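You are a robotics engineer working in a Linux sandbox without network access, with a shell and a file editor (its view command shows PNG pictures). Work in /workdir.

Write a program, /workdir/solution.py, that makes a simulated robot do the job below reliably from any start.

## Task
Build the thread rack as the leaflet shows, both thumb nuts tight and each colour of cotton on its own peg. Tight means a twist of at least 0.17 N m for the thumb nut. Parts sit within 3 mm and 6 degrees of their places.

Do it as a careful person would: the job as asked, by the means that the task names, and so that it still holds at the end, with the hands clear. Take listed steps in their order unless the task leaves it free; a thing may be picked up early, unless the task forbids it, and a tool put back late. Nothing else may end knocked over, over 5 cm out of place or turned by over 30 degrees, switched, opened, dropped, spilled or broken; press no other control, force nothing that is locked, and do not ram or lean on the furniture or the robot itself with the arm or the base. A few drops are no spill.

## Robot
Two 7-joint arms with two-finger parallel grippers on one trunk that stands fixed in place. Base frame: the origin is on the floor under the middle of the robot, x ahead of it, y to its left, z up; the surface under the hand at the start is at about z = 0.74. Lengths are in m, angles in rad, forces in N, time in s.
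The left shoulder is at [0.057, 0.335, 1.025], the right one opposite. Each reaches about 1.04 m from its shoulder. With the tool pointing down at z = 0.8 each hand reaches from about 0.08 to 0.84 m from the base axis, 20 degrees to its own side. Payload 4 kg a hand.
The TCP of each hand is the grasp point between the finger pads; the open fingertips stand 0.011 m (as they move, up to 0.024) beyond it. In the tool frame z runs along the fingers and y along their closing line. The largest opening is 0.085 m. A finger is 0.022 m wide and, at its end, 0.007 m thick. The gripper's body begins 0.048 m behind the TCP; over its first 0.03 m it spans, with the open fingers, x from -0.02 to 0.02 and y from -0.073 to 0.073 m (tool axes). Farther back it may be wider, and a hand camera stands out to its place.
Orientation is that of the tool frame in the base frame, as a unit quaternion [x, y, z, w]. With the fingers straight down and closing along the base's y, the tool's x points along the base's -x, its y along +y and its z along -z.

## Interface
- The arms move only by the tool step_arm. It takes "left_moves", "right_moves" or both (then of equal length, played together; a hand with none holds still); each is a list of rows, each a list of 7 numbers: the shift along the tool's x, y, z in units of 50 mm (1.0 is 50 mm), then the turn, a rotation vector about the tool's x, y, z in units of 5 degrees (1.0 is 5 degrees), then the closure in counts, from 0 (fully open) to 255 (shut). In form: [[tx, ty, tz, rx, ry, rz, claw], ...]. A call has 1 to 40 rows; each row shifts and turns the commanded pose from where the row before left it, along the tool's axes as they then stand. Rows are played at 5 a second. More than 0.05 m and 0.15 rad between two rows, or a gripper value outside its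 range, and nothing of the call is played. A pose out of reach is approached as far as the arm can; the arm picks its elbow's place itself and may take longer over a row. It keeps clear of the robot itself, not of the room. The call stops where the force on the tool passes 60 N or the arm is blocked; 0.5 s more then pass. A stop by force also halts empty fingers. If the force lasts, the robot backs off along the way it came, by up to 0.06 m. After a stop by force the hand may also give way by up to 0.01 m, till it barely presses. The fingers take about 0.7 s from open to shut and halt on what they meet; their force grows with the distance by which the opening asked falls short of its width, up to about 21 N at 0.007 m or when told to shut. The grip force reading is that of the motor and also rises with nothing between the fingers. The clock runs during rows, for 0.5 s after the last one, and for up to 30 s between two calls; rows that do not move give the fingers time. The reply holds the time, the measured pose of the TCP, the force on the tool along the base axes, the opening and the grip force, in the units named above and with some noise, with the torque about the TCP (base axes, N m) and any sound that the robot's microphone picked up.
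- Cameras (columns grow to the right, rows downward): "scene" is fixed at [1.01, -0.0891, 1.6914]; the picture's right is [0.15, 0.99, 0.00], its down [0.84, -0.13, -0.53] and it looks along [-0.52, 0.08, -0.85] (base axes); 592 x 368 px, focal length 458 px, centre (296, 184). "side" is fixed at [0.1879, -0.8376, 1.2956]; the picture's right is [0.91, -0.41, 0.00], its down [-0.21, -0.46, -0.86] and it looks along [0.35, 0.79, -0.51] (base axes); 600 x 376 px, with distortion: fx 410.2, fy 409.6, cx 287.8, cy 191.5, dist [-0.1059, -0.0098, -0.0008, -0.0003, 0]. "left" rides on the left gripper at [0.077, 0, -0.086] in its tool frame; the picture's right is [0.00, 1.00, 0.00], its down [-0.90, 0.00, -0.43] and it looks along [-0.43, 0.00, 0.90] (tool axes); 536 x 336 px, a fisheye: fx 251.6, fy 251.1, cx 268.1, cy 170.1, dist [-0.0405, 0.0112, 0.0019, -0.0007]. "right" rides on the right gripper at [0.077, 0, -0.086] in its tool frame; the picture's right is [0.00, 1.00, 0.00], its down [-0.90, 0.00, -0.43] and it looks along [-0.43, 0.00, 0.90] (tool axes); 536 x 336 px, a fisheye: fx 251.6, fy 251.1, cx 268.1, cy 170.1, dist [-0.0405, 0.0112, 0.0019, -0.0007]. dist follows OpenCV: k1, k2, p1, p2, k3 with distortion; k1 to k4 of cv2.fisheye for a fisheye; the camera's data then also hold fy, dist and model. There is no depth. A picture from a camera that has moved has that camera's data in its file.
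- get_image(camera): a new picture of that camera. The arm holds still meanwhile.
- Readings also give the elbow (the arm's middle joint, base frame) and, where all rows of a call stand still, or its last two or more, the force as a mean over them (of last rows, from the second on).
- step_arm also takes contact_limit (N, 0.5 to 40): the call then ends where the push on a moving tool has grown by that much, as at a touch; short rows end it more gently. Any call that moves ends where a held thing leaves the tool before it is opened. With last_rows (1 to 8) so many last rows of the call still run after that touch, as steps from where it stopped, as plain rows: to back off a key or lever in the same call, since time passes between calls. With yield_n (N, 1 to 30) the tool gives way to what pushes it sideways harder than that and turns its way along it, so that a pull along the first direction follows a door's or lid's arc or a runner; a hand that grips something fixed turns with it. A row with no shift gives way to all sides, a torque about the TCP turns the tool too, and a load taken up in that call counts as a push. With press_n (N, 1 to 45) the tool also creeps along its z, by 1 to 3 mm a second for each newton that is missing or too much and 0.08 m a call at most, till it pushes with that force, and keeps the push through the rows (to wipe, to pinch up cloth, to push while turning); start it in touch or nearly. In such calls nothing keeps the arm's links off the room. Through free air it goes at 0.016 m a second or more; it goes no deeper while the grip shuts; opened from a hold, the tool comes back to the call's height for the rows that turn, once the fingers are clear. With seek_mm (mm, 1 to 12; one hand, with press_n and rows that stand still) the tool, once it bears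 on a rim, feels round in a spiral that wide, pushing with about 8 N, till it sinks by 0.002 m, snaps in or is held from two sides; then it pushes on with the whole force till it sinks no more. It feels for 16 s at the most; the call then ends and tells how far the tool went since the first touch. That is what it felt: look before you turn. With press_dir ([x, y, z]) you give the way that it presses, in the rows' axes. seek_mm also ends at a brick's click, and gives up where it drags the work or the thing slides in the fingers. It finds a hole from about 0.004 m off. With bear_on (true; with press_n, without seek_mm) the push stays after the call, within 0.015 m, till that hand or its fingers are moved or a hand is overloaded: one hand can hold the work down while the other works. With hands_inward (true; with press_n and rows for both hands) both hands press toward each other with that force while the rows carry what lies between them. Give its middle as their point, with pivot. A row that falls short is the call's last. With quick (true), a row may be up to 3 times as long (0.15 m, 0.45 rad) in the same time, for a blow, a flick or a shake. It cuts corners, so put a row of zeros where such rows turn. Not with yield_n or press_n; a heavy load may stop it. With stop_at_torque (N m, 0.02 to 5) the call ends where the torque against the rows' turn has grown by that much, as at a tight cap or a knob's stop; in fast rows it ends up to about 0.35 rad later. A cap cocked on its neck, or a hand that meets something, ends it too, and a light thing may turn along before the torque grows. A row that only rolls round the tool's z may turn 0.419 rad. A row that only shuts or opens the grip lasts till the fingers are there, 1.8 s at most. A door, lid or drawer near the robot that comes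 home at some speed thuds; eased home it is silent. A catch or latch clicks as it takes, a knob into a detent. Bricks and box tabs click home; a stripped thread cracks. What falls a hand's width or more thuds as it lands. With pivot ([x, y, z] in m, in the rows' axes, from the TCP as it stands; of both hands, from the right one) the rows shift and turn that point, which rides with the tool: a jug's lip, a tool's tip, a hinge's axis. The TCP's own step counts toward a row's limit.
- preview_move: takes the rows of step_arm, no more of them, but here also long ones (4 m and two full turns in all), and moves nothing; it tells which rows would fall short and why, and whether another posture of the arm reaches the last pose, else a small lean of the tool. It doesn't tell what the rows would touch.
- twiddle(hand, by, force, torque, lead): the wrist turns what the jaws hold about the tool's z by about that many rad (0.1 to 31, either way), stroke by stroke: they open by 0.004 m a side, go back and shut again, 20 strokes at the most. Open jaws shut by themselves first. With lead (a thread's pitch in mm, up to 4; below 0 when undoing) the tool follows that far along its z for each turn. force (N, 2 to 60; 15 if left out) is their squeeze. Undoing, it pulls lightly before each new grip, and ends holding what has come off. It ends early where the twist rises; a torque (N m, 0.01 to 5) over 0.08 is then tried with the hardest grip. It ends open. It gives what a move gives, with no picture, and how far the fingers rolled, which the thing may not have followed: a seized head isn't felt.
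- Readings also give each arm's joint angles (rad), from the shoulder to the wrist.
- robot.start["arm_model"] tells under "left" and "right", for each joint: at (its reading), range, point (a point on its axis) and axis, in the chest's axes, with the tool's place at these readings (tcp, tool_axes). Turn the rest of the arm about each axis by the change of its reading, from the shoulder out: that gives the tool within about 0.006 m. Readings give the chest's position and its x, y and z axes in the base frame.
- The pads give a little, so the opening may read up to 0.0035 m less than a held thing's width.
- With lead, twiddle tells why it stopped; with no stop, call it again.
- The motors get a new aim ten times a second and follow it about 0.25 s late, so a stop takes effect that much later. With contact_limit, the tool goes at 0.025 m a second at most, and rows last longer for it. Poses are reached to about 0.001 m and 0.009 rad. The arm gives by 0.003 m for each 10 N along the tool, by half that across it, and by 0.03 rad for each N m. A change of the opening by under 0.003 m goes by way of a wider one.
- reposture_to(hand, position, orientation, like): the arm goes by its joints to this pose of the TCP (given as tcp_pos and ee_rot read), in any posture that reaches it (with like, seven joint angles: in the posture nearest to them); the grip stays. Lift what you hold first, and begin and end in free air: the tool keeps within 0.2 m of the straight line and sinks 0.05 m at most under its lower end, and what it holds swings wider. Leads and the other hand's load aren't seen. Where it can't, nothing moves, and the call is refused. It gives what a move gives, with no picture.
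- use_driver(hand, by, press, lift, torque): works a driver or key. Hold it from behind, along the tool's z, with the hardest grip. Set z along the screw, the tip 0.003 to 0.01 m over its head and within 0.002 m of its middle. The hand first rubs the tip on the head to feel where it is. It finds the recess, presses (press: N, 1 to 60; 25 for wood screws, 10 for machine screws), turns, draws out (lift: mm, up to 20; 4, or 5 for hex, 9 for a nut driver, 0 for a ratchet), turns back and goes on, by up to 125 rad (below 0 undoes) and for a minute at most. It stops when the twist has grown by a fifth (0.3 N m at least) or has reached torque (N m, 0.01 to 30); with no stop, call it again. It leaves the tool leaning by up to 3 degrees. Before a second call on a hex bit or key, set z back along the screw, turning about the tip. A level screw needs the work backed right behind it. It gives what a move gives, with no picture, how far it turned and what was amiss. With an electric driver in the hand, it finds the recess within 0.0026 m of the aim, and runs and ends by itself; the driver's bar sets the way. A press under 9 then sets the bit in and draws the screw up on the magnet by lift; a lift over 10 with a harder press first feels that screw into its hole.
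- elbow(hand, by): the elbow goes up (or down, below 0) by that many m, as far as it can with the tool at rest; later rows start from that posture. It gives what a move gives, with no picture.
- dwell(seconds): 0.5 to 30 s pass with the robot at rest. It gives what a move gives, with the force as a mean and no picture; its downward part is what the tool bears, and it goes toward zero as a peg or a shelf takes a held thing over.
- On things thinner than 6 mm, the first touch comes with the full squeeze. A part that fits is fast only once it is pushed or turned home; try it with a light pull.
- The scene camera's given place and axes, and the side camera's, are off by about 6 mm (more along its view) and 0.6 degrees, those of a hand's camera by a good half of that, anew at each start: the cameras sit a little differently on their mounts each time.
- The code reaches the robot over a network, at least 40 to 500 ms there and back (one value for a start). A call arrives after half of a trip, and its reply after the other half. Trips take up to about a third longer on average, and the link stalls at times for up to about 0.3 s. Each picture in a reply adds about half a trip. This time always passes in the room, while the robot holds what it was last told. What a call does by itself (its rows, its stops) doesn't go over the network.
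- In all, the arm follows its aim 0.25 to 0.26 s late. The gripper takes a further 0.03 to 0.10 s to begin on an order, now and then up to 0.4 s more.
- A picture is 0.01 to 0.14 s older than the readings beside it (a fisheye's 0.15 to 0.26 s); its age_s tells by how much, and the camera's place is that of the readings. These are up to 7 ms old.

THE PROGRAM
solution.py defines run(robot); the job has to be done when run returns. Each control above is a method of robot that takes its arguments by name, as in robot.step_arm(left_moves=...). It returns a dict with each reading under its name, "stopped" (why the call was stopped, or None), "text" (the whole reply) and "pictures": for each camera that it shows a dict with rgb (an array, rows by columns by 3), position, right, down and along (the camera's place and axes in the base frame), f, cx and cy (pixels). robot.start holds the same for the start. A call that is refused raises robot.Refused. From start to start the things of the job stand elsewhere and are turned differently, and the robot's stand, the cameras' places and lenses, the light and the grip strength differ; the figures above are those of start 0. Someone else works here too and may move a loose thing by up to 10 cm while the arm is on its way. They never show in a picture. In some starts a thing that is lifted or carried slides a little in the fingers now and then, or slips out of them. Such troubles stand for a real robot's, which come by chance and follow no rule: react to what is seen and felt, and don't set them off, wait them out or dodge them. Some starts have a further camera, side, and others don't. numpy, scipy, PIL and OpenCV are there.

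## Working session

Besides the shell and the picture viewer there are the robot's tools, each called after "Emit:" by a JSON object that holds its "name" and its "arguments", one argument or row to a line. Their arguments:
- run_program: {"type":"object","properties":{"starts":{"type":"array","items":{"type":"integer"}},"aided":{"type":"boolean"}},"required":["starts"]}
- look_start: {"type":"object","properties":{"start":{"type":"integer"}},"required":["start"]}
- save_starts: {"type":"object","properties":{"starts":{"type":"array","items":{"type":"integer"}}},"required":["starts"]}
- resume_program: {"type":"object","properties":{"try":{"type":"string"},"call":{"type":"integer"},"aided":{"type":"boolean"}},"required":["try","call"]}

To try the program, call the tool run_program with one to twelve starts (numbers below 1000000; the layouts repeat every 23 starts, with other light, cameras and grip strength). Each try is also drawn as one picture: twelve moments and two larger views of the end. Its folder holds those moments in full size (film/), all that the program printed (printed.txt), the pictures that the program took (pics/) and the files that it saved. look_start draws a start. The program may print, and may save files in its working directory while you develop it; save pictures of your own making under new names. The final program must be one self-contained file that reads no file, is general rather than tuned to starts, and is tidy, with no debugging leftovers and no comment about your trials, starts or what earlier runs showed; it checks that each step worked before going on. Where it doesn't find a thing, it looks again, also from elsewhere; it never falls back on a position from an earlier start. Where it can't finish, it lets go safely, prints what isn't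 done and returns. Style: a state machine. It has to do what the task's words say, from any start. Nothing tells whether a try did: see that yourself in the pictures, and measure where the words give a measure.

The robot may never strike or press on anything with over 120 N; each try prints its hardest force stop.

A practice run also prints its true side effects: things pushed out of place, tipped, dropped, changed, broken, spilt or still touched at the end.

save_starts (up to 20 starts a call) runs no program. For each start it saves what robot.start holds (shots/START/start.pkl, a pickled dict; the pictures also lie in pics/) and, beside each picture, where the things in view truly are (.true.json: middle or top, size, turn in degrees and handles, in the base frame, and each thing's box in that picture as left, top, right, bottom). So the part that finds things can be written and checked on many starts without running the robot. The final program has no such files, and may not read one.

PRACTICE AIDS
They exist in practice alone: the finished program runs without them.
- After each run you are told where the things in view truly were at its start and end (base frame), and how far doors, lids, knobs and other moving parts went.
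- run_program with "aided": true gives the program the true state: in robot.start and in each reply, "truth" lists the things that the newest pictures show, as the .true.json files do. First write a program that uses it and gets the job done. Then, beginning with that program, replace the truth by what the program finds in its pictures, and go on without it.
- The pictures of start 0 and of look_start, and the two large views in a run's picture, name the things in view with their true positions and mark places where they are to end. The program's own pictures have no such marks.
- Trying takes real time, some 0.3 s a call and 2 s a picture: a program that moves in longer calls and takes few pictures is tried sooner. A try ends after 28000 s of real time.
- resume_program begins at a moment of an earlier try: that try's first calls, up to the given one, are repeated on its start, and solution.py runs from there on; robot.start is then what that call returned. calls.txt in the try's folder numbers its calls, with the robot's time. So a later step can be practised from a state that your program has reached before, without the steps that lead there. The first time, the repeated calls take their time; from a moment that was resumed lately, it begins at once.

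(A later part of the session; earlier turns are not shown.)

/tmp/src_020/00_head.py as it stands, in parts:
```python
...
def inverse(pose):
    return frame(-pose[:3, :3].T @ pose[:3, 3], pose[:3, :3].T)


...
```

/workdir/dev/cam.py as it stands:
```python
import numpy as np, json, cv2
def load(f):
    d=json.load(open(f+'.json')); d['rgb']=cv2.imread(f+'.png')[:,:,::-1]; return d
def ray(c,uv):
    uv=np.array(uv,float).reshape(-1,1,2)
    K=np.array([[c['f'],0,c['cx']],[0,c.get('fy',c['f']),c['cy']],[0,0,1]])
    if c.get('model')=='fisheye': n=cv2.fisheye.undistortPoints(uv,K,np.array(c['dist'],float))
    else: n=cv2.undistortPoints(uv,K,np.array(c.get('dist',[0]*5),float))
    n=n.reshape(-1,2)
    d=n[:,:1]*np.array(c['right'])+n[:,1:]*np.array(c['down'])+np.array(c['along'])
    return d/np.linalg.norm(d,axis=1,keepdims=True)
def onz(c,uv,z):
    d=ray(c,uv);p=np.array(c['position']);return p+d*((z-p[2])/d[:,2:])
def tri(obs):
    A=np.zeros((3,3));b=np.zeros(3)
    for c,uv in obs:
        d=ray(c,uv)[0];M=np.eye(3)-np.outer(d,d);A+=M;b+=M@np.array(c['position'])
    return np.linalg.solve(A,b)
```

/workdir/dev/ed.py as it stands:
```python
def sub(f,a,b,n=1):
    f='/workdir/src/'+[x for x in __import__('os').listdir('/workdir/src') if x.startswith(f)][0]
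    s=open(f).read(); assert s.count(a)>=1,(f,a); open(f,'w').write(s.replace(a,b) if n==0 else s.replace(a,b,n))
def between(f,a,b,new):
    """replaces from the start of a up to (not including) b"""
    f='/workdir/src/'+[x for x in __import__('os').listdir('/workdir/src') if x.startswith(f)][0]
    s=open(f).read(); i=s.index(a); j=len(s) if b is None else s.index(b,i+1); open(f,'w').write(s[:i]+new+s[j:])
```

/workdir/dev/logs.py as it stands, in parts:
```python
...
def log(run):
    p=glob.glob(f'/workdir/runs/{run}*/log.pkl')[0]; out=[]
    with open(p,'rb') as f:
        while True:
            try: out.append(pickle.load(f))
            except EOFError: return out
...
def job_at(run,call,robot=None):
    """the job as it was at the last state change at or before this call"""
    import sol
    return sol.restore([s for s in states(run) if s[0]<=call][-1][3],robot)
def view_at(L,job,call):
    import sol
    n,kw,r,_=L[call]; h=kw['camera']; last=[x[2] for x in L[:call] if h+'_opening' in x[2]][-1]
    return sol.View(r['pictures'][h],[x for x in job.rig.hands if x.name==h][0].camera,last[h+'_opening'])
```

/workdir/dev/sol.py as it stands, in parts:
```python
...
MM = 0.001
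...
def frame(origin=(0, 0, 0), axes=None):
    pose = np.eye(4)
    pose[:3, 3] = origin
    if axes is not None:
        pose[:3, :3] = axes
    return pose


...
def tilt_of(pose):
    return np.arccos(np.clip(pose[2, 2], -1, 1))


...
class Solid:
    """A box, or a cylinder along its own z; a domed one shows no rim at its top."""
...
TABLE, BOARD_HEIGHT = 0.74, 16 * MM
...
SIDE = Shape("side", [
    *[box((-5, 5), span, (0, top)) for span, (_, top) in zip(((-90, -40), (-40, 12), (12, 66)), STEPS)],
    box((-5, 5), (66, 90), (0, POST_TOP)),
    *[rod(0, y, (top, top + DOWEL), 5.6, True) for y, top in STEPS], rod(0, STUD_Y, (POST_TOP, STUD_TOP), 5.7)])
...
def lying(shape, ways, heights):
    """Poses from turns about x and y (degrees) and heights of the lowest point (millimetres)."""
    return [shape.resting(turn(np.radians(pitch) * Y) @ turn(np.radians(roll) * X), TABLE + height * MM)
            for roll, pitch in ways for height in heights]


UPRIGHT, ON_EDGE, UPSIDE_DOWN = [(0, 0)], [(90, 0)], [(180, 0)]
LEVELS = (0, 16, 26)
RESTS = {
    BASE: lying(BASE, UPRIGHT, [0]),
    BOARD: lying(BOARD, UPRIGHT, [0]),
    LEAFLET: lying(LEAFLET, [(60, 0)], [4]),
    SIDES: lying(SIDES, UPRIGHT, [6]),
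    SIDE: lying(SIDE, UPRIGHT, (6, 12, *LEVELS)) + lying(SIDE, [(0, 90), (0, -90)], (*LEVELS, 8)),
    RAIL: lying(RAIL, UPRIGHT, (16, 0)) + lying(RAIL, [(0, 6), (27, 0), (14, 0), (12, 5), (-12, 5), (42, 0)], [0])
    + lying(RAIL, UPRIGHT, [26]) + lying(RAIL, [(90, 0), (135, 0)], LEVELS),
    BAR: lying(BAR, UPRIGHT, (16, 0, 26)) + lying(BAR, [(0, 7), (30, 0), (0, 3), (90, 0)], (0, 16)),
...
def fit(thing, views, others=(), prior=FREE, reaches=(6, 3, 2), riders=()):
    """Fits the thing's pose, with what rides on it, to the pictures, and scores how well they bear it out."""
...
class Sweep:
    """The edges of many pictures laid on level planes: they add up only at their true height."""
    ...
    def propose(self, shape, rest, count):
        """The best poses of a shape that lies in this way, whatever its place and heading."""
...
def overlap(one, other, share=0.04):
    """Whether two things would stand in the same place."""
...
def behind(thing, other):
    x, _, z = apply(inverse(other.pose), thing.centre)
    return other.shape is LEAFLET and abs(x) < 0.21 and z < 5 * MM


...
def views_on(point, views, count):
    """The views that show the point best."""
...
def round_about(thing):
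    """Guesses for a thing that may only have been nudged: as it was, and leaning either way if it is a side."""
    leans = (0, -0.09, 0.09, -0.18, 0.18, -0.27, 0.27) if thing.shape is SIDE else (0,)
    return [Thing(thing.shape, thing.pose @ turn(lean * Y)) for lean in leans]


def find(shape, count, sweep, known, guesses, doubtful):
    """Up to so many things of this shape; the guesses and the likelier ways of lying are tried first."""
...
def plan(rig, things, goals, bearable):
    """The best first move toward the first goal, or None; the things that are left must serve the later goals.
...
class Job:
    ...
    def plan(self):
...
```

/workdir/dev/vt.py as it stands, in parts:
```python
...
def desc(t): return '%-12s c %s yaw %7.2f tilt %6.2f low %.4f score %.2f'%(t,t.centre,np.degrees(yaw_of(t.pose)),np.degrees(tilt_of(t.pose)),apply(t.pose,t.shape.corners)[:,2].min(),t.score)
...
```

```bash
cd /workdir; cat src/70_handling.py
```

```text
# ---------------------------------------------------------------- handling

TOUCH = 2.5


class Lost(Trouble):
    """A thing is not where it was thought to be."""

    def __init__(self, thing, why="is not where it was"):
        super().__init__(f"the {thing} {why}")
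        self.thing = thing


STILL = leeway((1, 1, 1e-3), (1e-5, 1e-5, 0.015))


def confirm(thing, views, others):
    """Whether a loose thing is still about where it was; if so, its pose is brought up to date."""
    others = [other for other in others if other is not thing]
    still = fit(Thing(thing.shape, thing.pose), views, others, STILL, (3, 2))
    moved = fit(Thing(thing.shape, thing.pose), views, others, LEVEL)
    seen = moved if moved.score > still.score + 0.06 else still
    note("confirm", thing, still.score, moved.score, seen.seen, deviation(thing.pose, seen.pose, shape=thing.shape))  # DBG
    thing.seen = seen.seen
    if seen.score >= 0.28:
        thing.pose = seen.pose
    return seen.score >= 0.28


def clear_of(hand, grasp, thing):
    """The lowest pose over the grasp at which the open hand is well clear of the thing."""
    poses = np.concatenate([hand.raised(backed_off(grasp)[None], lift) for lift in LIFTS[:8]])
    gaps, _ = hand.clearance(poses, hand.own_body(), Solids(thing.solids))
    return poses[np.argmax(np.where(np.isfinite(hand.strain(poses)), np.minimum(gaps, 0.012), -1))]


def approach(hand, grasp, jaws, thing):
    """Takes the open hand to just over the thing."""
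    hand.get_ready()
    hand.rig.attempt, hand.claw = [(hand, grasp)], claw_for(jaws[1])
    hand.go(clear_of(hand, grasp, thing))


def sink_to(hand, grasp, height):
    """Lowers the hand from this height over the grasp; False if it meets something."""
    stopped = hand.follow([backed_off(grasp, height), grasp], 5 * MM, contact_limit=4)
    note("down", stopped and "stop", deviation(grasp, hand.pose, grasp), hand.force)  # DBG
    for allowed in (1.5 * MM, 2.5 * MM):
        if not stopped and not hand.is_at(grasp, allowed, 10 * allowed):
            hand.aim = between(hand.aim, hand.pose, 0.5)
            stopped = hand.follow([grasp], MM, contact_limit=4)
            note("  homed", deviation(grasp, hand.pose, grasp), hand.force)  # DBG
    return hand.is_at(grasp, 3 * MM)


def reach_down(hand, grasp, thing):
    """Lowers the open fingers round the thing, a little to either side if one meets something; False if in vain."""
    if not hand.is_at(backed_off(grasp), 8 * MM, 0.1):
        hand.go(backed_off(grasp))
    asides = np.array([grasp @ frame(way * 2 * MM * Y) for way in (-1, 1)])
    room, _ = hand.clearance(asides, hand.own_body(), hand.obstacles(thing))
    return sink_to(hand, grasp, 0.85 * HOVER) or any(sink_to(hand, pose, gap(hand.pose, pose)[0] + 5 * MM)
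                                                     for pose in asides[np.argsort(-room)])


def let_go(hand, jaws):
    """Opens the fingers and draws them back."""
    hand.set_opening(jaws[1])
    hand.load = None
    hand.follow([backed_off(hand.aim)], 8 * MM)


def is_gripping(hand, jaws):
    return -4 * MM < hand.opening - jaws[0] < 2 * MM


def take(move):
    """Takes up the thing; False if it has shifted so that the grasp must be chosen anew."""
    hand, thing, rig = move.hand, move.thing, move.hand.rig
    grip = inverse(thing.pose) @ move.grasp
    approach(hand, move.grasp, move.jaws, thing)
    if not confirm(thing, [hand.look()], rig.things):
        raise Lost(thing)
    grasp = thing.pose @ grip
    if gap(grasp, move.grasp)[0] > 4 * MM or gap(grasp, move.grasp)[1] > 0.15:
        return False
    reached = reach_down(hand, grasp, thing)
    if reached:
        hand.shut()
    note("shut", hand.opening / MM, hand.force)  # DBG
    if not reached or not is_gripping(hand, move.jaws):
        let_go(hand, move.jaws)
        raise Lost(thing, "could not be grasped")
    stray = inverse(hand.pose) @ grasp
    hold = frame(stray[:3, 3] * [1, 0, 1]) @ turn(rotation_vector(stray) * Y) @ inverse(grip)
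    hand.load = Load(thing, move.jaws, hold, hand.pose[2, :3])
    rig.things.remove(thing)
    stopped = hand.follow([shifted(hand.aim, HOVER * Z)], 6 * MM)
    if stopped not in (None, SHORT) or not is_gripping(hand, move.jaws):
        raise Trouble(f"the {thing} did not come up")
    hand.look()
    return True


def attitude_for(hand, goal):
    """Which of the load's like attitudes at the goal suits the hand best, as it is held."""
    load = hand.load
    options = Options(hand, load.thing, goal, load.grips)
    if not len(agree(options)[0]):
        return None
    return inverse(goal) @ options.best(0) @ load.hold


def lower(hand, target):
    """Lowers the load till it touches; it is lifted again if that is too high, by a margin that grows with each failure."""
    hand.follow([shifted(target, height * MM * Z) for height in (30, 4, -8)], np.array([4, 4, 1]) * MM, contact_limit=TOUCH)
    note("lower", deviation(target, hand.pose), hand.force, hand.reading("torque") * 100)  # DBG
    if not is_gripping(hand, hand.load.jaws):
        raise Trouble(f"the {hand.load.thing} has left the fingers")
    if hand.pose[2, 3] - target[2, 3] > 5 * MM * (1 + len(hand.rig.shunned)):
        hand.rise(hand.pose[2, 3] + HOVER)
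        raise Trouble(f"something is in the way under the {hand.load.thing}")


def release(hand):
    """Leaves the load where it is, and returns a view of it from above."""
    thing, jaws, grasp = hand.load.thing, hand.load.jaws, hand.pose
    thing.pose = grasp @ hand.load.hold
    hand.rig.things.append(thing)
    let_go(hand, jaws)
    clear = clear_of(hand, grasp, thing)
    if not hand.is_at(clear, 8 * MM, 0.1):
        hand.go(clear)
    return hand.look()


def nearest_rest(hand):
    """The nearest resting place at which the hand can leave its load, or else the place that it came from."""
    load = hand.load
    places = resting_places(hand.rig, load.thing)
    places = places[np.argsort(np.linalg.norm(places[:, :3, 3] - hand.pose[:3, 3], axis=1))[:900:3]]
    cost = ease(hand, load.thing, places, load.grips) + 5 * np.linalg.norm(places[:, :3, 3] - hand.pose[:3, 3], axis=1)
    return next((place for place in places[np.argsort(cost)[:40]] if attitude_for(hand, place) is not None), load.origin)


def set_down(hand, place):
    """Sets the load down at a resting place."""
    thing, attitude = hand.load.thing, attitude_for(hand, place)
    pose = place if attitude is None else place @ attitude
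    hand.rig.attempt = [(hand, pose @ inverse(hand.load.hold))]
    hand.go(hand.raised((pose @ inverse(hand.load.hold))[None], 0.04)[0])
    hand.look()
    lower(hand, pose @ inverse(hand.load.hold))
    view = release(hand)
    thing.pose = pose
    if not confirm(thing, [view], hand.rig.things):
        raise Lost(thing)


# ---------------------------------------------------------------- the rack

# How far a part may sit from where it was last seen: millimetres and radians in its own axes.
PLAY = {SIDE: ((0.5, 0.5, 0.03), (0.0003, 0.008, 0.004)), RAIL: ((1, 0.7, 0.05), (0.002, 0.0005, 0.006)),
        BAR: ((1.5, 0.7, 0.05), (0.002, 0.0005, 0.006)), REEL: ((1, 1, 0.2), (0.02, 0.02, 0.01)),
        NUT: ((1, 1, 0.05), (0.01, 0.01, 0.01))}
SEATING = ((2, 2, 4), (0.04, 0.04, 0.02))


class Rack:
    """The steps of the leaflet, and the parts that stand so far."""

    def __init__(self, rig):
        self.rig, self.steps, self.views = rig, leaflet_steps(), []

    @property
    def base(self):
        return self.steps[0].part

    def remember(self, step):
        step.seat = inverse(self.base.pose) @ step.part.pose

    def refit(self, step):
        """Fits a part anew, starting from where it was last remembered, so that errors do not add up."""
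        part = step.part
        riders = [other.part for other in self.steps if other.part and other.below == (step,)]
        change = self.base.pose @ step.seat @ inverse(part.pose)
        for thing in (part, *riders):
            thing.pose = change @ thing.pose
        before = part.pose  # DBG
        fit(part, self.views, self.rig.things, leeway(*PLAY[step.shape], part.pose, part.centre), (3, 2), riders)
        note("  refit", step.name, part.score, part.seen, deviation(before, part.pose, before), "off", step.misses(part.pose).ravel() / MM)  # DBG

    def locate(self, views, step):
        """Finds the rack as a whole in the views, and then the parts that this step rests on."""
        self.views = views
        base, *riders = parts = [other.part for other in self.steps if other.part]
        before = [part.pose for part in parts]
        fit(base, views, self.rig.things, leeway((3, 3, 1e-3), (1e-5, 1e-5, 0.02)), riders=riders)
        note("locate", base.score, base.seen, deviation(before[0], base.pose, shape=BASE))  # DBG
        if base.score < 0.28:
            for part, pose in zip(parts, before):
                part.pose = pose
            raise Lost(base)
        for below in step.below:
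            if below.part is not base:
                self.refit(below)

    def sits(self, step, least):
        """Whether the newest views show the step's part in its place, with at least this score."""
        part = step.part
        self.refit(step)
        astray = fit(Thing(part.shape, part.pose), self.views, [other for other in self.rig.things if other is not part],
                     leeway(*SEATING, part.pose, part.centre))
        note("  astray", astray.score, step.misses(astray.pose).ravel() / MM)  # DBG
        if astray.score > part.score + 0.06 and not step.is_met_by(astray.pose):
            return False
        if part.score < least or not (step.is_met_by(part.pose) or step.is_met_by(astray.pose)):
            return False
        self.remember(step)
        return True

    def accept(self, step, thing, views, least):
        """Counts the thing as part of the rack if the views show it in its place; a nut may still stand high."""
        self.locate(views, step)
        before, step.part = thing.pose, thing
        thing.pose = step.goal @ frame((step.shape is NUT) * np.clip(step.misses(before)[0, 2], 0, NUT_TRAVEL) * Z)
        self.remember(step)
        thing.placed = self.sits(step, least)
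        if not thing.placed:
            step.part, thing.pose = None, before
        return thing.placed

    def review(self, views):
        """Brings every part's pose up to date; returns the steps whose parts are plainly out of place."""
        self.locate(views, self.steps[0])
        return [step for step in self.steps[1:] if step.part and not self.sits(step, 0.28) and step.part.seen > 80]

    def stands_high(self, step):
        """Whether the newest views show the step's nut well above its seat."""
        others = [other for other in self.rig.things if other is not step.part]
        low, high = (fit(Thing(NUT, shifted(step.part.pose, height * Z)), self.views, others, LEVEL, (3, 2))
                     for height in (0, 0.8 * NUT_TRAVEL))
        note("  high", step.name, low.score, high.score, low.seen)  # DBG
        return high.score > low.score + 0.08


class Fitting:
    """Feels a load into its place, end by end, with light pecks where the opening is likeliest to be."""

    OVER, STROKE, CAUGHT, PECKS = 3 * MM, 9 * MM, 2.5 * MM, 12
    GRID = np.stack(np.meshgrid(*[np.arange(-4, 4.1, 0.25)] * 2, indexing="ij"), axis=-1)

    def __init__(self, rack, hand, step):
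        self.rack, self.hand, self.step, self.joint = rack, hand, step, JOINTS[step.shape]
        self.attitude, self.depth = attitude_for(hand, step.goal), self.joint.depth * MM
        if self.attitude is None:
            raise Trouble(f"the {step.name} cannot go into its place as it is held")
        hand.rig.attempt = [(hand, step.goal @ self.attitude @ inverse(hand.load.hold))]
        near_camera = (self.attitude @ inverse(hand.load.hold) @ frame(0.01 * X))[:3, 3]
        self.order = np.argsort(np.linalg.norm(self.joint.ends * MM - near_camera, axis=1))
        self.ends = self.joint.ends[self.order] * MM
        self.along = unit(self.ends[-1] - self.ends[0])
        spread = np.sum(self.GRID ** 2, axis=-1)
        self.beliefs = [np.exp(-spread / 1.3) + 0.05 * np.exp(-spread / 6) for _ in self.ends]

    def tool_pose(self, offsets):
        """The tool's pose at which the ends stand so far from their places."""
        ends = self.ends + offsets
        tilted = frame(ends[0]) @ turn(np.cross(self.along, unit(ends[-1] - ends[0]))) @ frame(-self.ends[0])
        return self.step.goal @ tilted @ self.attitude @ inverse(self.hand.load.hold)

    def at_heights(self, offsets, heights):
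        return self.tool_pose(np.c_[offsets[:, :2], np.broadcast_to(heights, len(offsets))])

    def look(self):
        """Where the ends stand, by a new picture."""
        hand = self.hand
        if not is_gripping(hand, hand.load.jaws):
            raise Trouble(f"the {hand.load.thing} has left the fingers")
        self.rack.locate([*self.rack.views[-1:], hand.look()], self.step)
        return self.step.misses(hand.load.thing.pose)[self.order]

    def hover(self):
        """Brings the load to just over its place, the first end lowest."""
        hand, level, self.rack.views = self.hand, 0 * self.ends, []
        heights = self.depth + self.STROKE * np.arange(len(self.ends))
        hand.go(hand.raised(self.at_heights(level, heights)[None], 0.03)[0])
        self.look()
        hand.follow([self.at_heights(level, heights + 8 * MM)], 5 * MM, contact_limit=TOUCH)
        return self.look()

    def peck(self, end, offsets):
        """Tries to get this end in, while the ends before it stay in; returns where they all stand then."""
        hand, window, belief = self.hand, np.array(self.joint.windows[end]), self.beliefs[end]
        inset = self.joint.insets[end] * MM * self.along * (1 if end == 0 else -1)
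        chance = ndimage.gaussian_filter(belief, 0.6 * window / 0.25, mode="constant")
        aims = offsets.copy()
        aims[end:] = inset + np.r_[self.GRID.reshape(-1, 2)[chance.argmax()], 0] * MM
        aims += ((aims[end] - aims) @ self.along)[:, None] * self.along
        over = self.depth + self.OVER + self.STROKE * np.maximum(np.arange(len(aims)) - end, -1)
        hand.follow([self.at_heights(offsets, over), self.at_heights(aims, over)], 2 * MM, contact_limit=10)
        stopped = hand.follow([self.at_heights(aims, over - self.STROKE * (np.arange(len(aims)) >= end))], 0.8 * MM,
                              contact_limit=5 if len(aims) == 1 else 3)
        offsets = self.look()
        note("PECK", self.step.name, end, aims[end, :2] / MM, "->", offsets.ravel() / MM, "stop" if stopped else "free", hand.force)  # DBG
        if self.outside(offsets)[end]:
            belief *= 1 - 0.9 * np.exp(-np.sum(((self.GRID - (offsets[end] - inset)[:2] / MM) / window) ** 2, axis=-1) ** 2)
        return offsets

    def outside(self, offsets):
        """Which ends are not in: one that is barely below its rim counts only if it is near its place."""
        sunk, astray = self.depth - offsets[:, 2], np.abs(offsets[:, :2]) / MM > np.array(self.joint.windows[:len(offsets)]) + 1.2
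        return (sunk < self.CAUGHT) | (sunk < 1.7 * self.CAUGHT) & astray.any(axis=1)

    def push(self, offsets):
        """Pushes the load straight down to its seat; returns where its ends stand then."""
        self.hand.follow([self.at_heights(offsets, height) for height in (min(offsets[:, 2].min(), 3 * MM), -1.5 * MM)],
                         np.array([3 * MM, MM]), contact_limit=8)
        offsets = self.look()
        note("HOME", self.step.name, offsets.ravel() / MM, self.hand.force)  # DBG
        return offsets

    def feel_thread(self, offsets):
        """Lowers a nut till it rests on the start of its thread."""
        self.hand.follow([self.at_heights(offsets, MM)], 0.8 * MM, contact_limit=4)
        height = self.step.misses(self.hand.pose @ self.hand.load.hold)[0, 2]
        note("THREAD", height / MM, self.hand.force)  # DBG
        if height < 3 * MM:
            raise Trouble(f"the {self.step.name} is not on its stud")

    def run(self):
        offsets, pushes = self.hover(), 0
        for _ in range(self.PECKS * len(self.ends)):
            if self.outside(offsets).any():
                offsets = self.peck(np.argmax(self.outside(offsets)), offsets)
            elif self.step.shape is NUT:
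                return self.feel_thread(offsets)
            elif offsets[:, 2].max() > (2 + pushes) * MM:
                offsets, pushes = self.push(offsets), pushes + 1
            else:
                return None
        raise Trouble(f"the {self.step.name} did not go into its place")


# ---------------------------------------------------------------- screwing

NUT_JAWS, THREAD = np.array([26, 35]) * MM, 1 * MM
SNUG, FIRM, TIGHT = 0.15, 0.2, 0.27


@dataclass
class Stroke:
    """A clockwise turn of a hand round the stud: its grip on the nut, and the angles that it passes."""
    cost: float
    hand: Hand
    step: Step
    grip: np.ndarray
    angles: np.ndarray

    def poses(self, angles):
        """The tool's poses at these angles, going down with the thread."""
        centre = self.step.part.pose[:3, 3]
        return [level_frame(centre + THREAD * (angle - self.angles[0]) / (2 * np.pi) * Z, angle) @ self.grip for angle in angles]

    def sink(self, by):
        """Notes that the nut has gone down its thread, at most to its seat."""
        nut = self.step.part
        nut.pose = shifted(nut.pose, -min(by, self.step.misses(nut.pose)[0, 2]) * Z)

    def reached(self):
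        """The angle at which the hand stands."""
        middle = self.angles.mean()
        return middle + wrapped(yaw_of(self.hand.pose @ inverse(self.grip)) - middle)

    @property
    def brisk(self):
        """How fast the hand may turn: fastest where only its wrist rolls."""
        return dict(turning=0.38, quick=True) if tilt_of(self.grip) > 3.1 else {}

    def turn_nut(self, opening, torque, angles, **pace):
        """Grips the nut and turns it; returns the angle turned, and whether the torque ended the stroke."""
        hand = self.hand
        hand.claw = claw_for(opening)
        stopped = hand.follow(self.poses(angles[1:]), rest=0, wait=1, stop_at_torque=torque, **pace)
        note("turned", torque, stopped and stopped[:90], hand.opening / MM, hand.force, hand.reading("torque") * 100, np.degrees(self.angles[0] - self.reached()), hand.rig.reply.get("sound"))  # DBG
        if not is_gripping(hand, NUT_JAWS) or stopped and "torque" not in stopped:
            raise Trouble(f"the {self.step.name} could not be turned: {stopped or 'it is not between the fingers'}")
        return self.angles[0] - self.reached(), bool(stopped)

    def twists(self):
        """Turns the nut on in short steps with the hardest grip, and yields the twist that stays after each."""
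        hand = self.hand
        while True:
            self.swing_back()
            hand.shut()
            for angle in np.arange(self.angles[0], self.angles[-1], -0.1)[1:]:
                if hand.follow(self.poses([angle]), turning=0.04, rest=0) or not is_gripping(hand, NUT_JAWS):
                    raise Trouble(f"the fingers lost the {self.step.name}")
                note("TWIST", hand.reading("torque")[2], np.degrees(self.angles[0] - self.reached()), hand.opening / MM, hand.force, hand.reading("grip_force"))  # DBG
                yield hand.reading("torque")[2]

    def swing_back(self):
        hand = self.hand
        hand.claw = claw_for(NUT_JAWS[1])
        angles = np.linspace(self.reached(), self.angles[0], len(self.angles))
        if hand.follow(self.poses(angles), wait=1, **self.brisk):
            raise Trouble(f"the {hand.name} hand could not swing back")


def strokes_of(hand, step):
    """For each slant of the tool, the longest strokes that the hand can make round the step's stud."""
    grips = grips_of(NUT)
    grips = grips[grips.jaws[:, 1] > NUT_JAWS[1] - MM]
    slants = np.round(np.degrees(np.arctan2(grips.poses[:, 0, 2], -grips.poses[:, 2, 2])))
    grips = grips[np.concatenate([np.flatnonzero(slants == slant)[np.argsort(grips.costs[slants == slant])[:3]]
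                                  for slant in np.unique(slants[np.abs(slants) < 80])])]
    options = Options(hand, step.part, frame(step.goal[:3, 3]), grips)
    options.weigh(*np.nonzero(~options.exact), whole=True)
    for grip, hold, poses, costs in zip(grips.poses, grips.costs, options.poses, options.cost):
        rolls = hand.posture(poses)[2]
        for first in np.flatnonzero(np.isfinite(costs)):
            turns = (first - np.arange(NUT.turns)) % NUT.turns
            smooth = np.isfinite(costs[turns[1:]]) & (np.abs(np.diff(rolls[turns])) < 0.6)
            for count in range(2, 2 + int(np.cumprod(smooth).sum())):
                angles = (first - np.arange(count)) * 2 * np.pi / NUT.turns
                yield Stroke(hold + costs[turns[:count]].max() + 10 / np.ptp(angles), hand, step, grip, angles)
```

```bash
cd /workdir/dev; cat > e28.py <<'EOF'
from ed import *
sub('20_','''    SIDE: lying(SIDE, UPRIGHT, (6, 12, *LEVELS)) + lying(SIDE, [(0, 90), (0, -90)], (*LEVELS, 8)),
''','''    SIDE: lying(SIDE, UPRIGHT, (6, 12, *LEVELS)) + lying(SIDE, [(0, 90), (0, -90)], (*LEVELS, 8))
    + lying(SIDE, itertools.product((0, 4, -4), (15, -15)), [6]) + lying(SIDE, itertools.product([0], (30, -30, 55, -55, 80, -80)), (0, 16)),
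''')
EOF
python3 e28.py; cd ..; python3 build.py --log --nosol | tail -2; cd dev; cat > u2.py <<'EOF'
# replay take_stock for the side in 026_start84
from vt import *
from logs import *
run='026_start84'
L=log(run)
a,b=int(sys.argv[1]),int(sys.argv[2])
job=job_at(run,a); rig=job.rig
V=[view_at(L,job,i) for i in range(a,b) if L[i][0]=='get_image']
known=[t for t in rig.things if t is not job.sought]
centre=np.r_[job.sought.centre[:2],TABLE+.02]
sw=Sweep(V,Solid(frame(centre),np.array([.2,.2,.1])))
t=time.time()
F=find(SIDE,1,sw,known,round_about(job.sought),False); print([desc(f) for f in F],time.time()-t)
for k,rest in enumerate(RESTS[SIDE]):
    if k<13: continue
    for j,t in enumerate(sw.propose(SIDE,rest,35)):
        if np.linalg.norm(t.centre-[.9416,-.0427,.84])<.02 and j<8:
            d0=desc(t); ok=not any(overlap(t,o,.25) or behind(t,o) for o in known); fit(t,views_on(t.centre,V,6),known,reaches=(4,2)); print(k,j,ok,d0[13:],'->',desc(t)[13:])
if F:
    rig.things=known+F
    rig.things=[t for t in rig.things if not (t.shape is SIDE and t not in F)]
    t=time.time(); m=plan(rig,F,[job.rack.steps[2].goal],11); print(m and (m.hand.name,m.cost,m.stop is not None,np.degrees(np.pi-tilt_of(m.grasp)),(inverse(m.thing.pose)@m.grasp)[:3,3]/MM),time.time()-t)
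EOF
python3 u2.py 138 172 2>&1 | cut -c1-260 | head -40
```

```text
['side         c [ 0.9416 -0.0428  0.8404] yaw -136.68 tilt  15.32 low 0.7453 score 0.55'] 8.84385895729065
14 1 True c [ 0.9424 -0.0379  0.8347] yaw -142.06 tilt  15.00 low 0.7460 score 0.00 -> c [ 0.9416 -0.0428  0.8404] yaw -136.65 tilt  15.16 low 0.7453 score 0.56
16 1 True c [ 0.9384 -0.0359  0.8406] yaw -142.06 tilt  15.51 low 0.7460 score 0.00 -> c [ 0.9418 -0.0427  0.8404] yaw -136.68 tilt  15.53 low 0.7452 score 0.50
17 2 True c [ 0.9324 -0.0519  0.8406] yaw -129.15 tilt  15.51 low 0.7460 score 0.00 -> c [ 0.9329 -0.051   0.841 ] yaw -130.76 tilt  14.13 low 0.7481 score 0.19
17 6 True c [ 0.9364 -0.0339  0.8406] yaw   40.36 tilt  15.51 low 0.7460 score 0.00 -> c [ 0.9362 -0.0381  0.8445] yaw   41.20 tilt  15.84 low 0.7495 score 0.19
18 0 True c [ 0.9424 -0.0419  0.8406] yaw -137.22 tilt  15.51 low 0.7460 score 0.00 -> c [ 0.9416 -0.0427  0.8402] yaw -136.62 tilt  15.29 low 0.7451 score 0.55
('left', np.float64(5.679769362987478), False, np.float64(56.95974634537346), array([  0.    , -41.3719,  54.875 ])) 1.063546895980835
```

```bash
cd /workdir; for s in 80 108 73 83 75 77 88 71 74 82 89; do echo -n "$s: "; awk '/== wrench/{if(l)printf "%s | ",l; l=""} /TWIST/{l=l" "$5} END{print l}' runs/026_start$s/notes.txt | cut -c1-200; tail -1 runs/026_start$s/printed.txt | cut -c1-100; done; grep -n -B6 -A12 "out of reach" runs/026_start73/notes.txt | cut -c1-220 | head -40
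```

```text
80:  0.12 0.00 0.16 0.26 0.32 |  0.23 0.09 0.08 0.24 0.25 0.28
The rack is built and both thumb nuts are tight.
108:  0.17 0.23 0.32 |  0.21 0.22 0.18 0.14 0.32
The rack is built and both thumb nuts are tight.
73:  0.11 0.04 0.20 0.29 |  0.13 0.13 0.28
The rack is built and both thumb nuts are tight.
83:  0.07 0.05 0.18 0.27 0.25 0.20 0.16 0.09 -0.01 0.36 |  0.01 0.25 0.26 0.39
The rack is built and both thumb nuts are tight.
75:  0.26 0.20 0.17 0.10 0.19 0.34 |  0.08 0.08 0.20 0.24 0.39
The rack is built and both thumb nuts are tight.
77:  0.25 0.16 0.10 0.07 0.06 0.22 0.25 0.09 0.07 -0.02 0.20 0.17 |  -0.07 0.17 0.27 0.23 0.12 0.10 0.00 0.13 0.30
The rack is built and both thumb nuts are tight.
88:  0.08 0.26 0.31 |  0.16 0.25 0.32
The rack is built and both thumb nuts are tight.
71:  0.07 0.27 0.27 0.22 0.19 0.06 0.00 0.18 0.29 |  0.04 0.22 0.25 0.31
The rack is built and both thumb nuts are tight.
74:  0.08 0.18 0.18 0.34 |  0.31
The rack is built and both thumb nuts are tight.
82:  0.03 0.17 0.26 0.21 0.20 0.09 0.00 0.20 0.26 0.17 0.13 0.06 |  0.17 0.08 0.01 0.21 0.23 0.12 0.14 0.07 0.04 0.14 0.29
The rack is built and both thumb nuts are tight.
89:  0.25 0.19 0.15 0.09 0.03 0.27 0.24 0.19 0.09 0.01 0.20 0.13 |  0.12 0.12 0.14 0.30
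The rack is built and both thumb nuts are tight.
759-1378.9 c718 p229 == start_screwing right thumb nut cpu 114
760-1378.9 c718 p229 stroke right 14.75 [225. 165.] pitch 30.00 [ 4.6  0.  26.9]
761-1385.8 c723 p230 locate 0.57 816 [-0.7  1.6  0.  -0.   0.  -0.2]
762-1385.8 c723 p230   refit right side 0.52 51 [-0.   0.7  0.  -0.   0.1 -0. ] off [ 0.1  0.9  0.   0.2  0.9 -0. ]
763-1389.1 c724 p230 down None [ 0.8  0.1 -0.1  0.1  0.1  0.2] [-0.8  0.4 -0.1]
764-1389.1 c724 p230 == run_down right thumb nut cpu 115
765:1392.3 c725 p230 turned 0.15 out of reach 23.90 [ 0.5 -1.3  2.1] [-5.  5.  1.] 42.95 None
766:1392.3 c725 p230 TROUBLE the right thumb nut could not be turned: out of reach
767-1392.3 c725 p230 == leave_nut right thumb nut cpu 115
768-1394.6 c727 p230 == choose right thumb nut cpu 115
769-1394.6 c727 p230 == start_screwing right thumb nut cpu 115
770-1394.6 c727 p230 stroke right 19.68 [225. 180.] pitch 75.00 [13.8  0.  19.3]
771-1394.6 c727 p230 afresh right [ 0.8  1.3  1.7  0.8  1.7 -1.3 -3.1]
772-1430.1 c736 p230 elbow right 0.12 0.01 [-0.2  0.9 -0.3  1.5  1.2 -0.6 -0.7]
773-1431.7 c738 p231 locate 0.49 269 [-0.9  0.3 -0.  -0.   0.   0. ]
774-1431.7 c738 p231   refit right side 0.56 68 [-0.   0.3  0.  -0.   0.   0.1] off [ 0.2  0.5  0.   0.1  0.5 -0. ]
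775-1435.0 c739 p231 down None [-0.8  0.7  1.5  0.1 -0.2 -0.1] [ 1.1  0.2 -0.1]
776-1436.3 c740 p231   homed [-0.3  0.4 -0.2 -0.2  0.2  0. ] [-0.2 -0.7 -0.2]
777-1436.3 c740 p231 == run_down right thumb nut cpu 115
778-1438.0 c741 p231 turned 0.15 stopped in row 3 (right hand): the torque grew by the amount asked; the commanded pose is  24.80 [0.6 0.3 0.9] [-5.  2.  0.] 6.48 None
```

View /workdir/runs/026_start73/film.png

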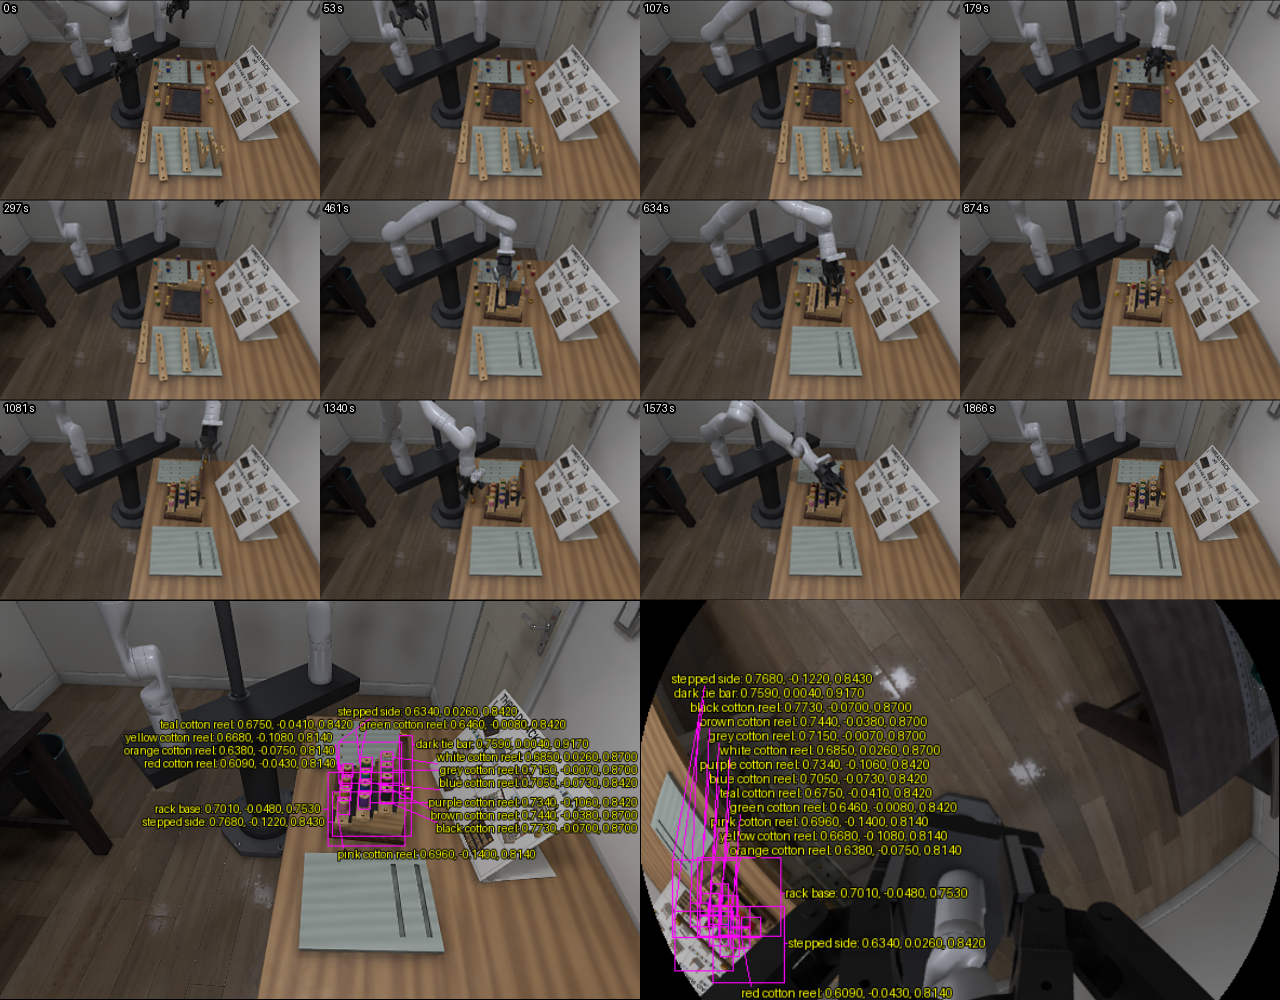

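```bash
cd /workdir; for r in runs/01[89]_* runs/02[0-6]_*; do [ -f $r/notes.txt ] || continue; awk -v r=$(basename $r) '/== /{step=$0; sub(/.*== /,"",step); sub(/ cpu.*/,"",step)} /== place|== stop_over/{t0=$1} /TROUBLE.*(left the tool|left the fingers|did not come up)/{m=$0; sub(/.*TROUBLE /,"",m); printf "%s t=%s dt=%.1f [%s] %s\n", r,$1,$1-t0,step,substr(m,1,75)}' $r/notes.txt; done | cut -c1-170 | head -60; cat build.py
```

```text
019_start29 t=1416.3 dt=218.9 [run_down left thumb nut] the thumb nut could not be turned: stopped in row 9 (right hand): the held 
019_start29 t=1785.1 dt=587.7 [run_down left thumb nut] the thumb nut could not be turned: stopped in row 5 (right hand): the held 
019_start29 t=1826.4 dt=629.0 [run_down left thumb nut] the thumb nut could not be turned: stopped in row 5 (right hand): the held 
019_start39 t=235.3 dt=235.3 [pick left side] the side did not come up
019_start42 t=1354.0 dt=228.1 [run_down left thumb nut] the thumb nut could not be turned: stopped in row 4 (right hand): the held 
019_start42 t=1384.4 dt=258.5 [run_down left thumb nut] the thumb nut could not be turned: stopped in row 3 (right hand): the held 
020_start27 t=1123.7 dt=6.1 [place left thumb nut] the left hand was stopped on its way: stopped in row 15 (left hand): the he
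020_start36 t=897.7 dt=35.1 [pick left thumb nut] the thumb nut did not come up
020_start37 t=1178.8 dt=95.5 [pick left thumb nut] the thumb nut did not come up
022_start60 t=909.4 dt=35.5 [pick left thumb nut] the thumb nut did not come up
022_start60 t=1029.0 dt=155.1 [pick left thumb nut] the thumb nut did not come up
022_start60 t=1061.4 dt=187.5 [pick left thumb nut] the thumb nut did not come up
022_start67 t=759.9 dt=4.0 [place pink reel] the right hand was stopped on its way: stopped in row 8 (right hand): the h
026_start75 t=1111.1 dt=5.5 [place left thumb nut] the right hand was stopped on its way: stopped in row 9 (right hand): the h
026_start77 t=702.2 dt=36.7 [pick blue reel] the blue reel did not come up
026_start82 t=527.0 dt=4.0 [place brown reel] the left hand was stopped on its way: stopped in row 10 (left hand): the he
026_start84 t=279.0 dt=4.6 [place left side] the left hand was stopped on its way: stopped in row 7 (left hand): the hel
026_start89 t=798.4 dt=4.6 [place purple reel] the left hand was stopped on its way: stopped in row 7 (left hand): the hel
import sys,glob,re,pickle
# build.py [test file] [--log] [--nosol] [--resume=RUN:CALL:STATE] : concatenates src into solution.py
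args=[a for a in sys.argv[1:] if not a.startswith('--')]
full=''.join(open(f).read() for f in sorted(glob.glob('/workdir/src/*.py')))
wrap=open('/workdir/dev/logwrap.py').read()
open('/workdir/dev/sol.py','w').write(full+wrap)
src=full if '--log' in sys.argv else ''.join(l for l in full.splitlines(True) if not l.rstrip().endswith('# DBG'))
for a in args: src+='\n'+open(a).read()
opt=dict(a[2:].split('=',1) for a in sys.argv if a.startswith('--') and '=' in a)
if '--log' in sys.argv: src+=wrap+'\nCAP,REAL,SKIP=%s,%s,%r\n'%(opt.get('cap',2600),opt.get('real',4500),[k for k in opt.get('skip','').split(',') if k])+('PATIENCE=%s\n'%opt['patience'] if 'patience' in opt else '')
for a in sys.argv:
    if a.startswith('--resume='):
        run,call,state=a[9:].split(':'); f=open(glob.glob(f'/workdir/runs/{run}*/states.pkl')[0],'rb')
        while True:
            c,s,n,b=pickle.load(f)
            if c==int(call) and s==state: break
        src+=f'\nRESUME={(s,b)!r}\n'
if '--nosol' not in sys.argv: open('/workdir/solution.py','w').write(src.rstrip('\n')+'\n')
compile(src,'solution.py','exec')
```

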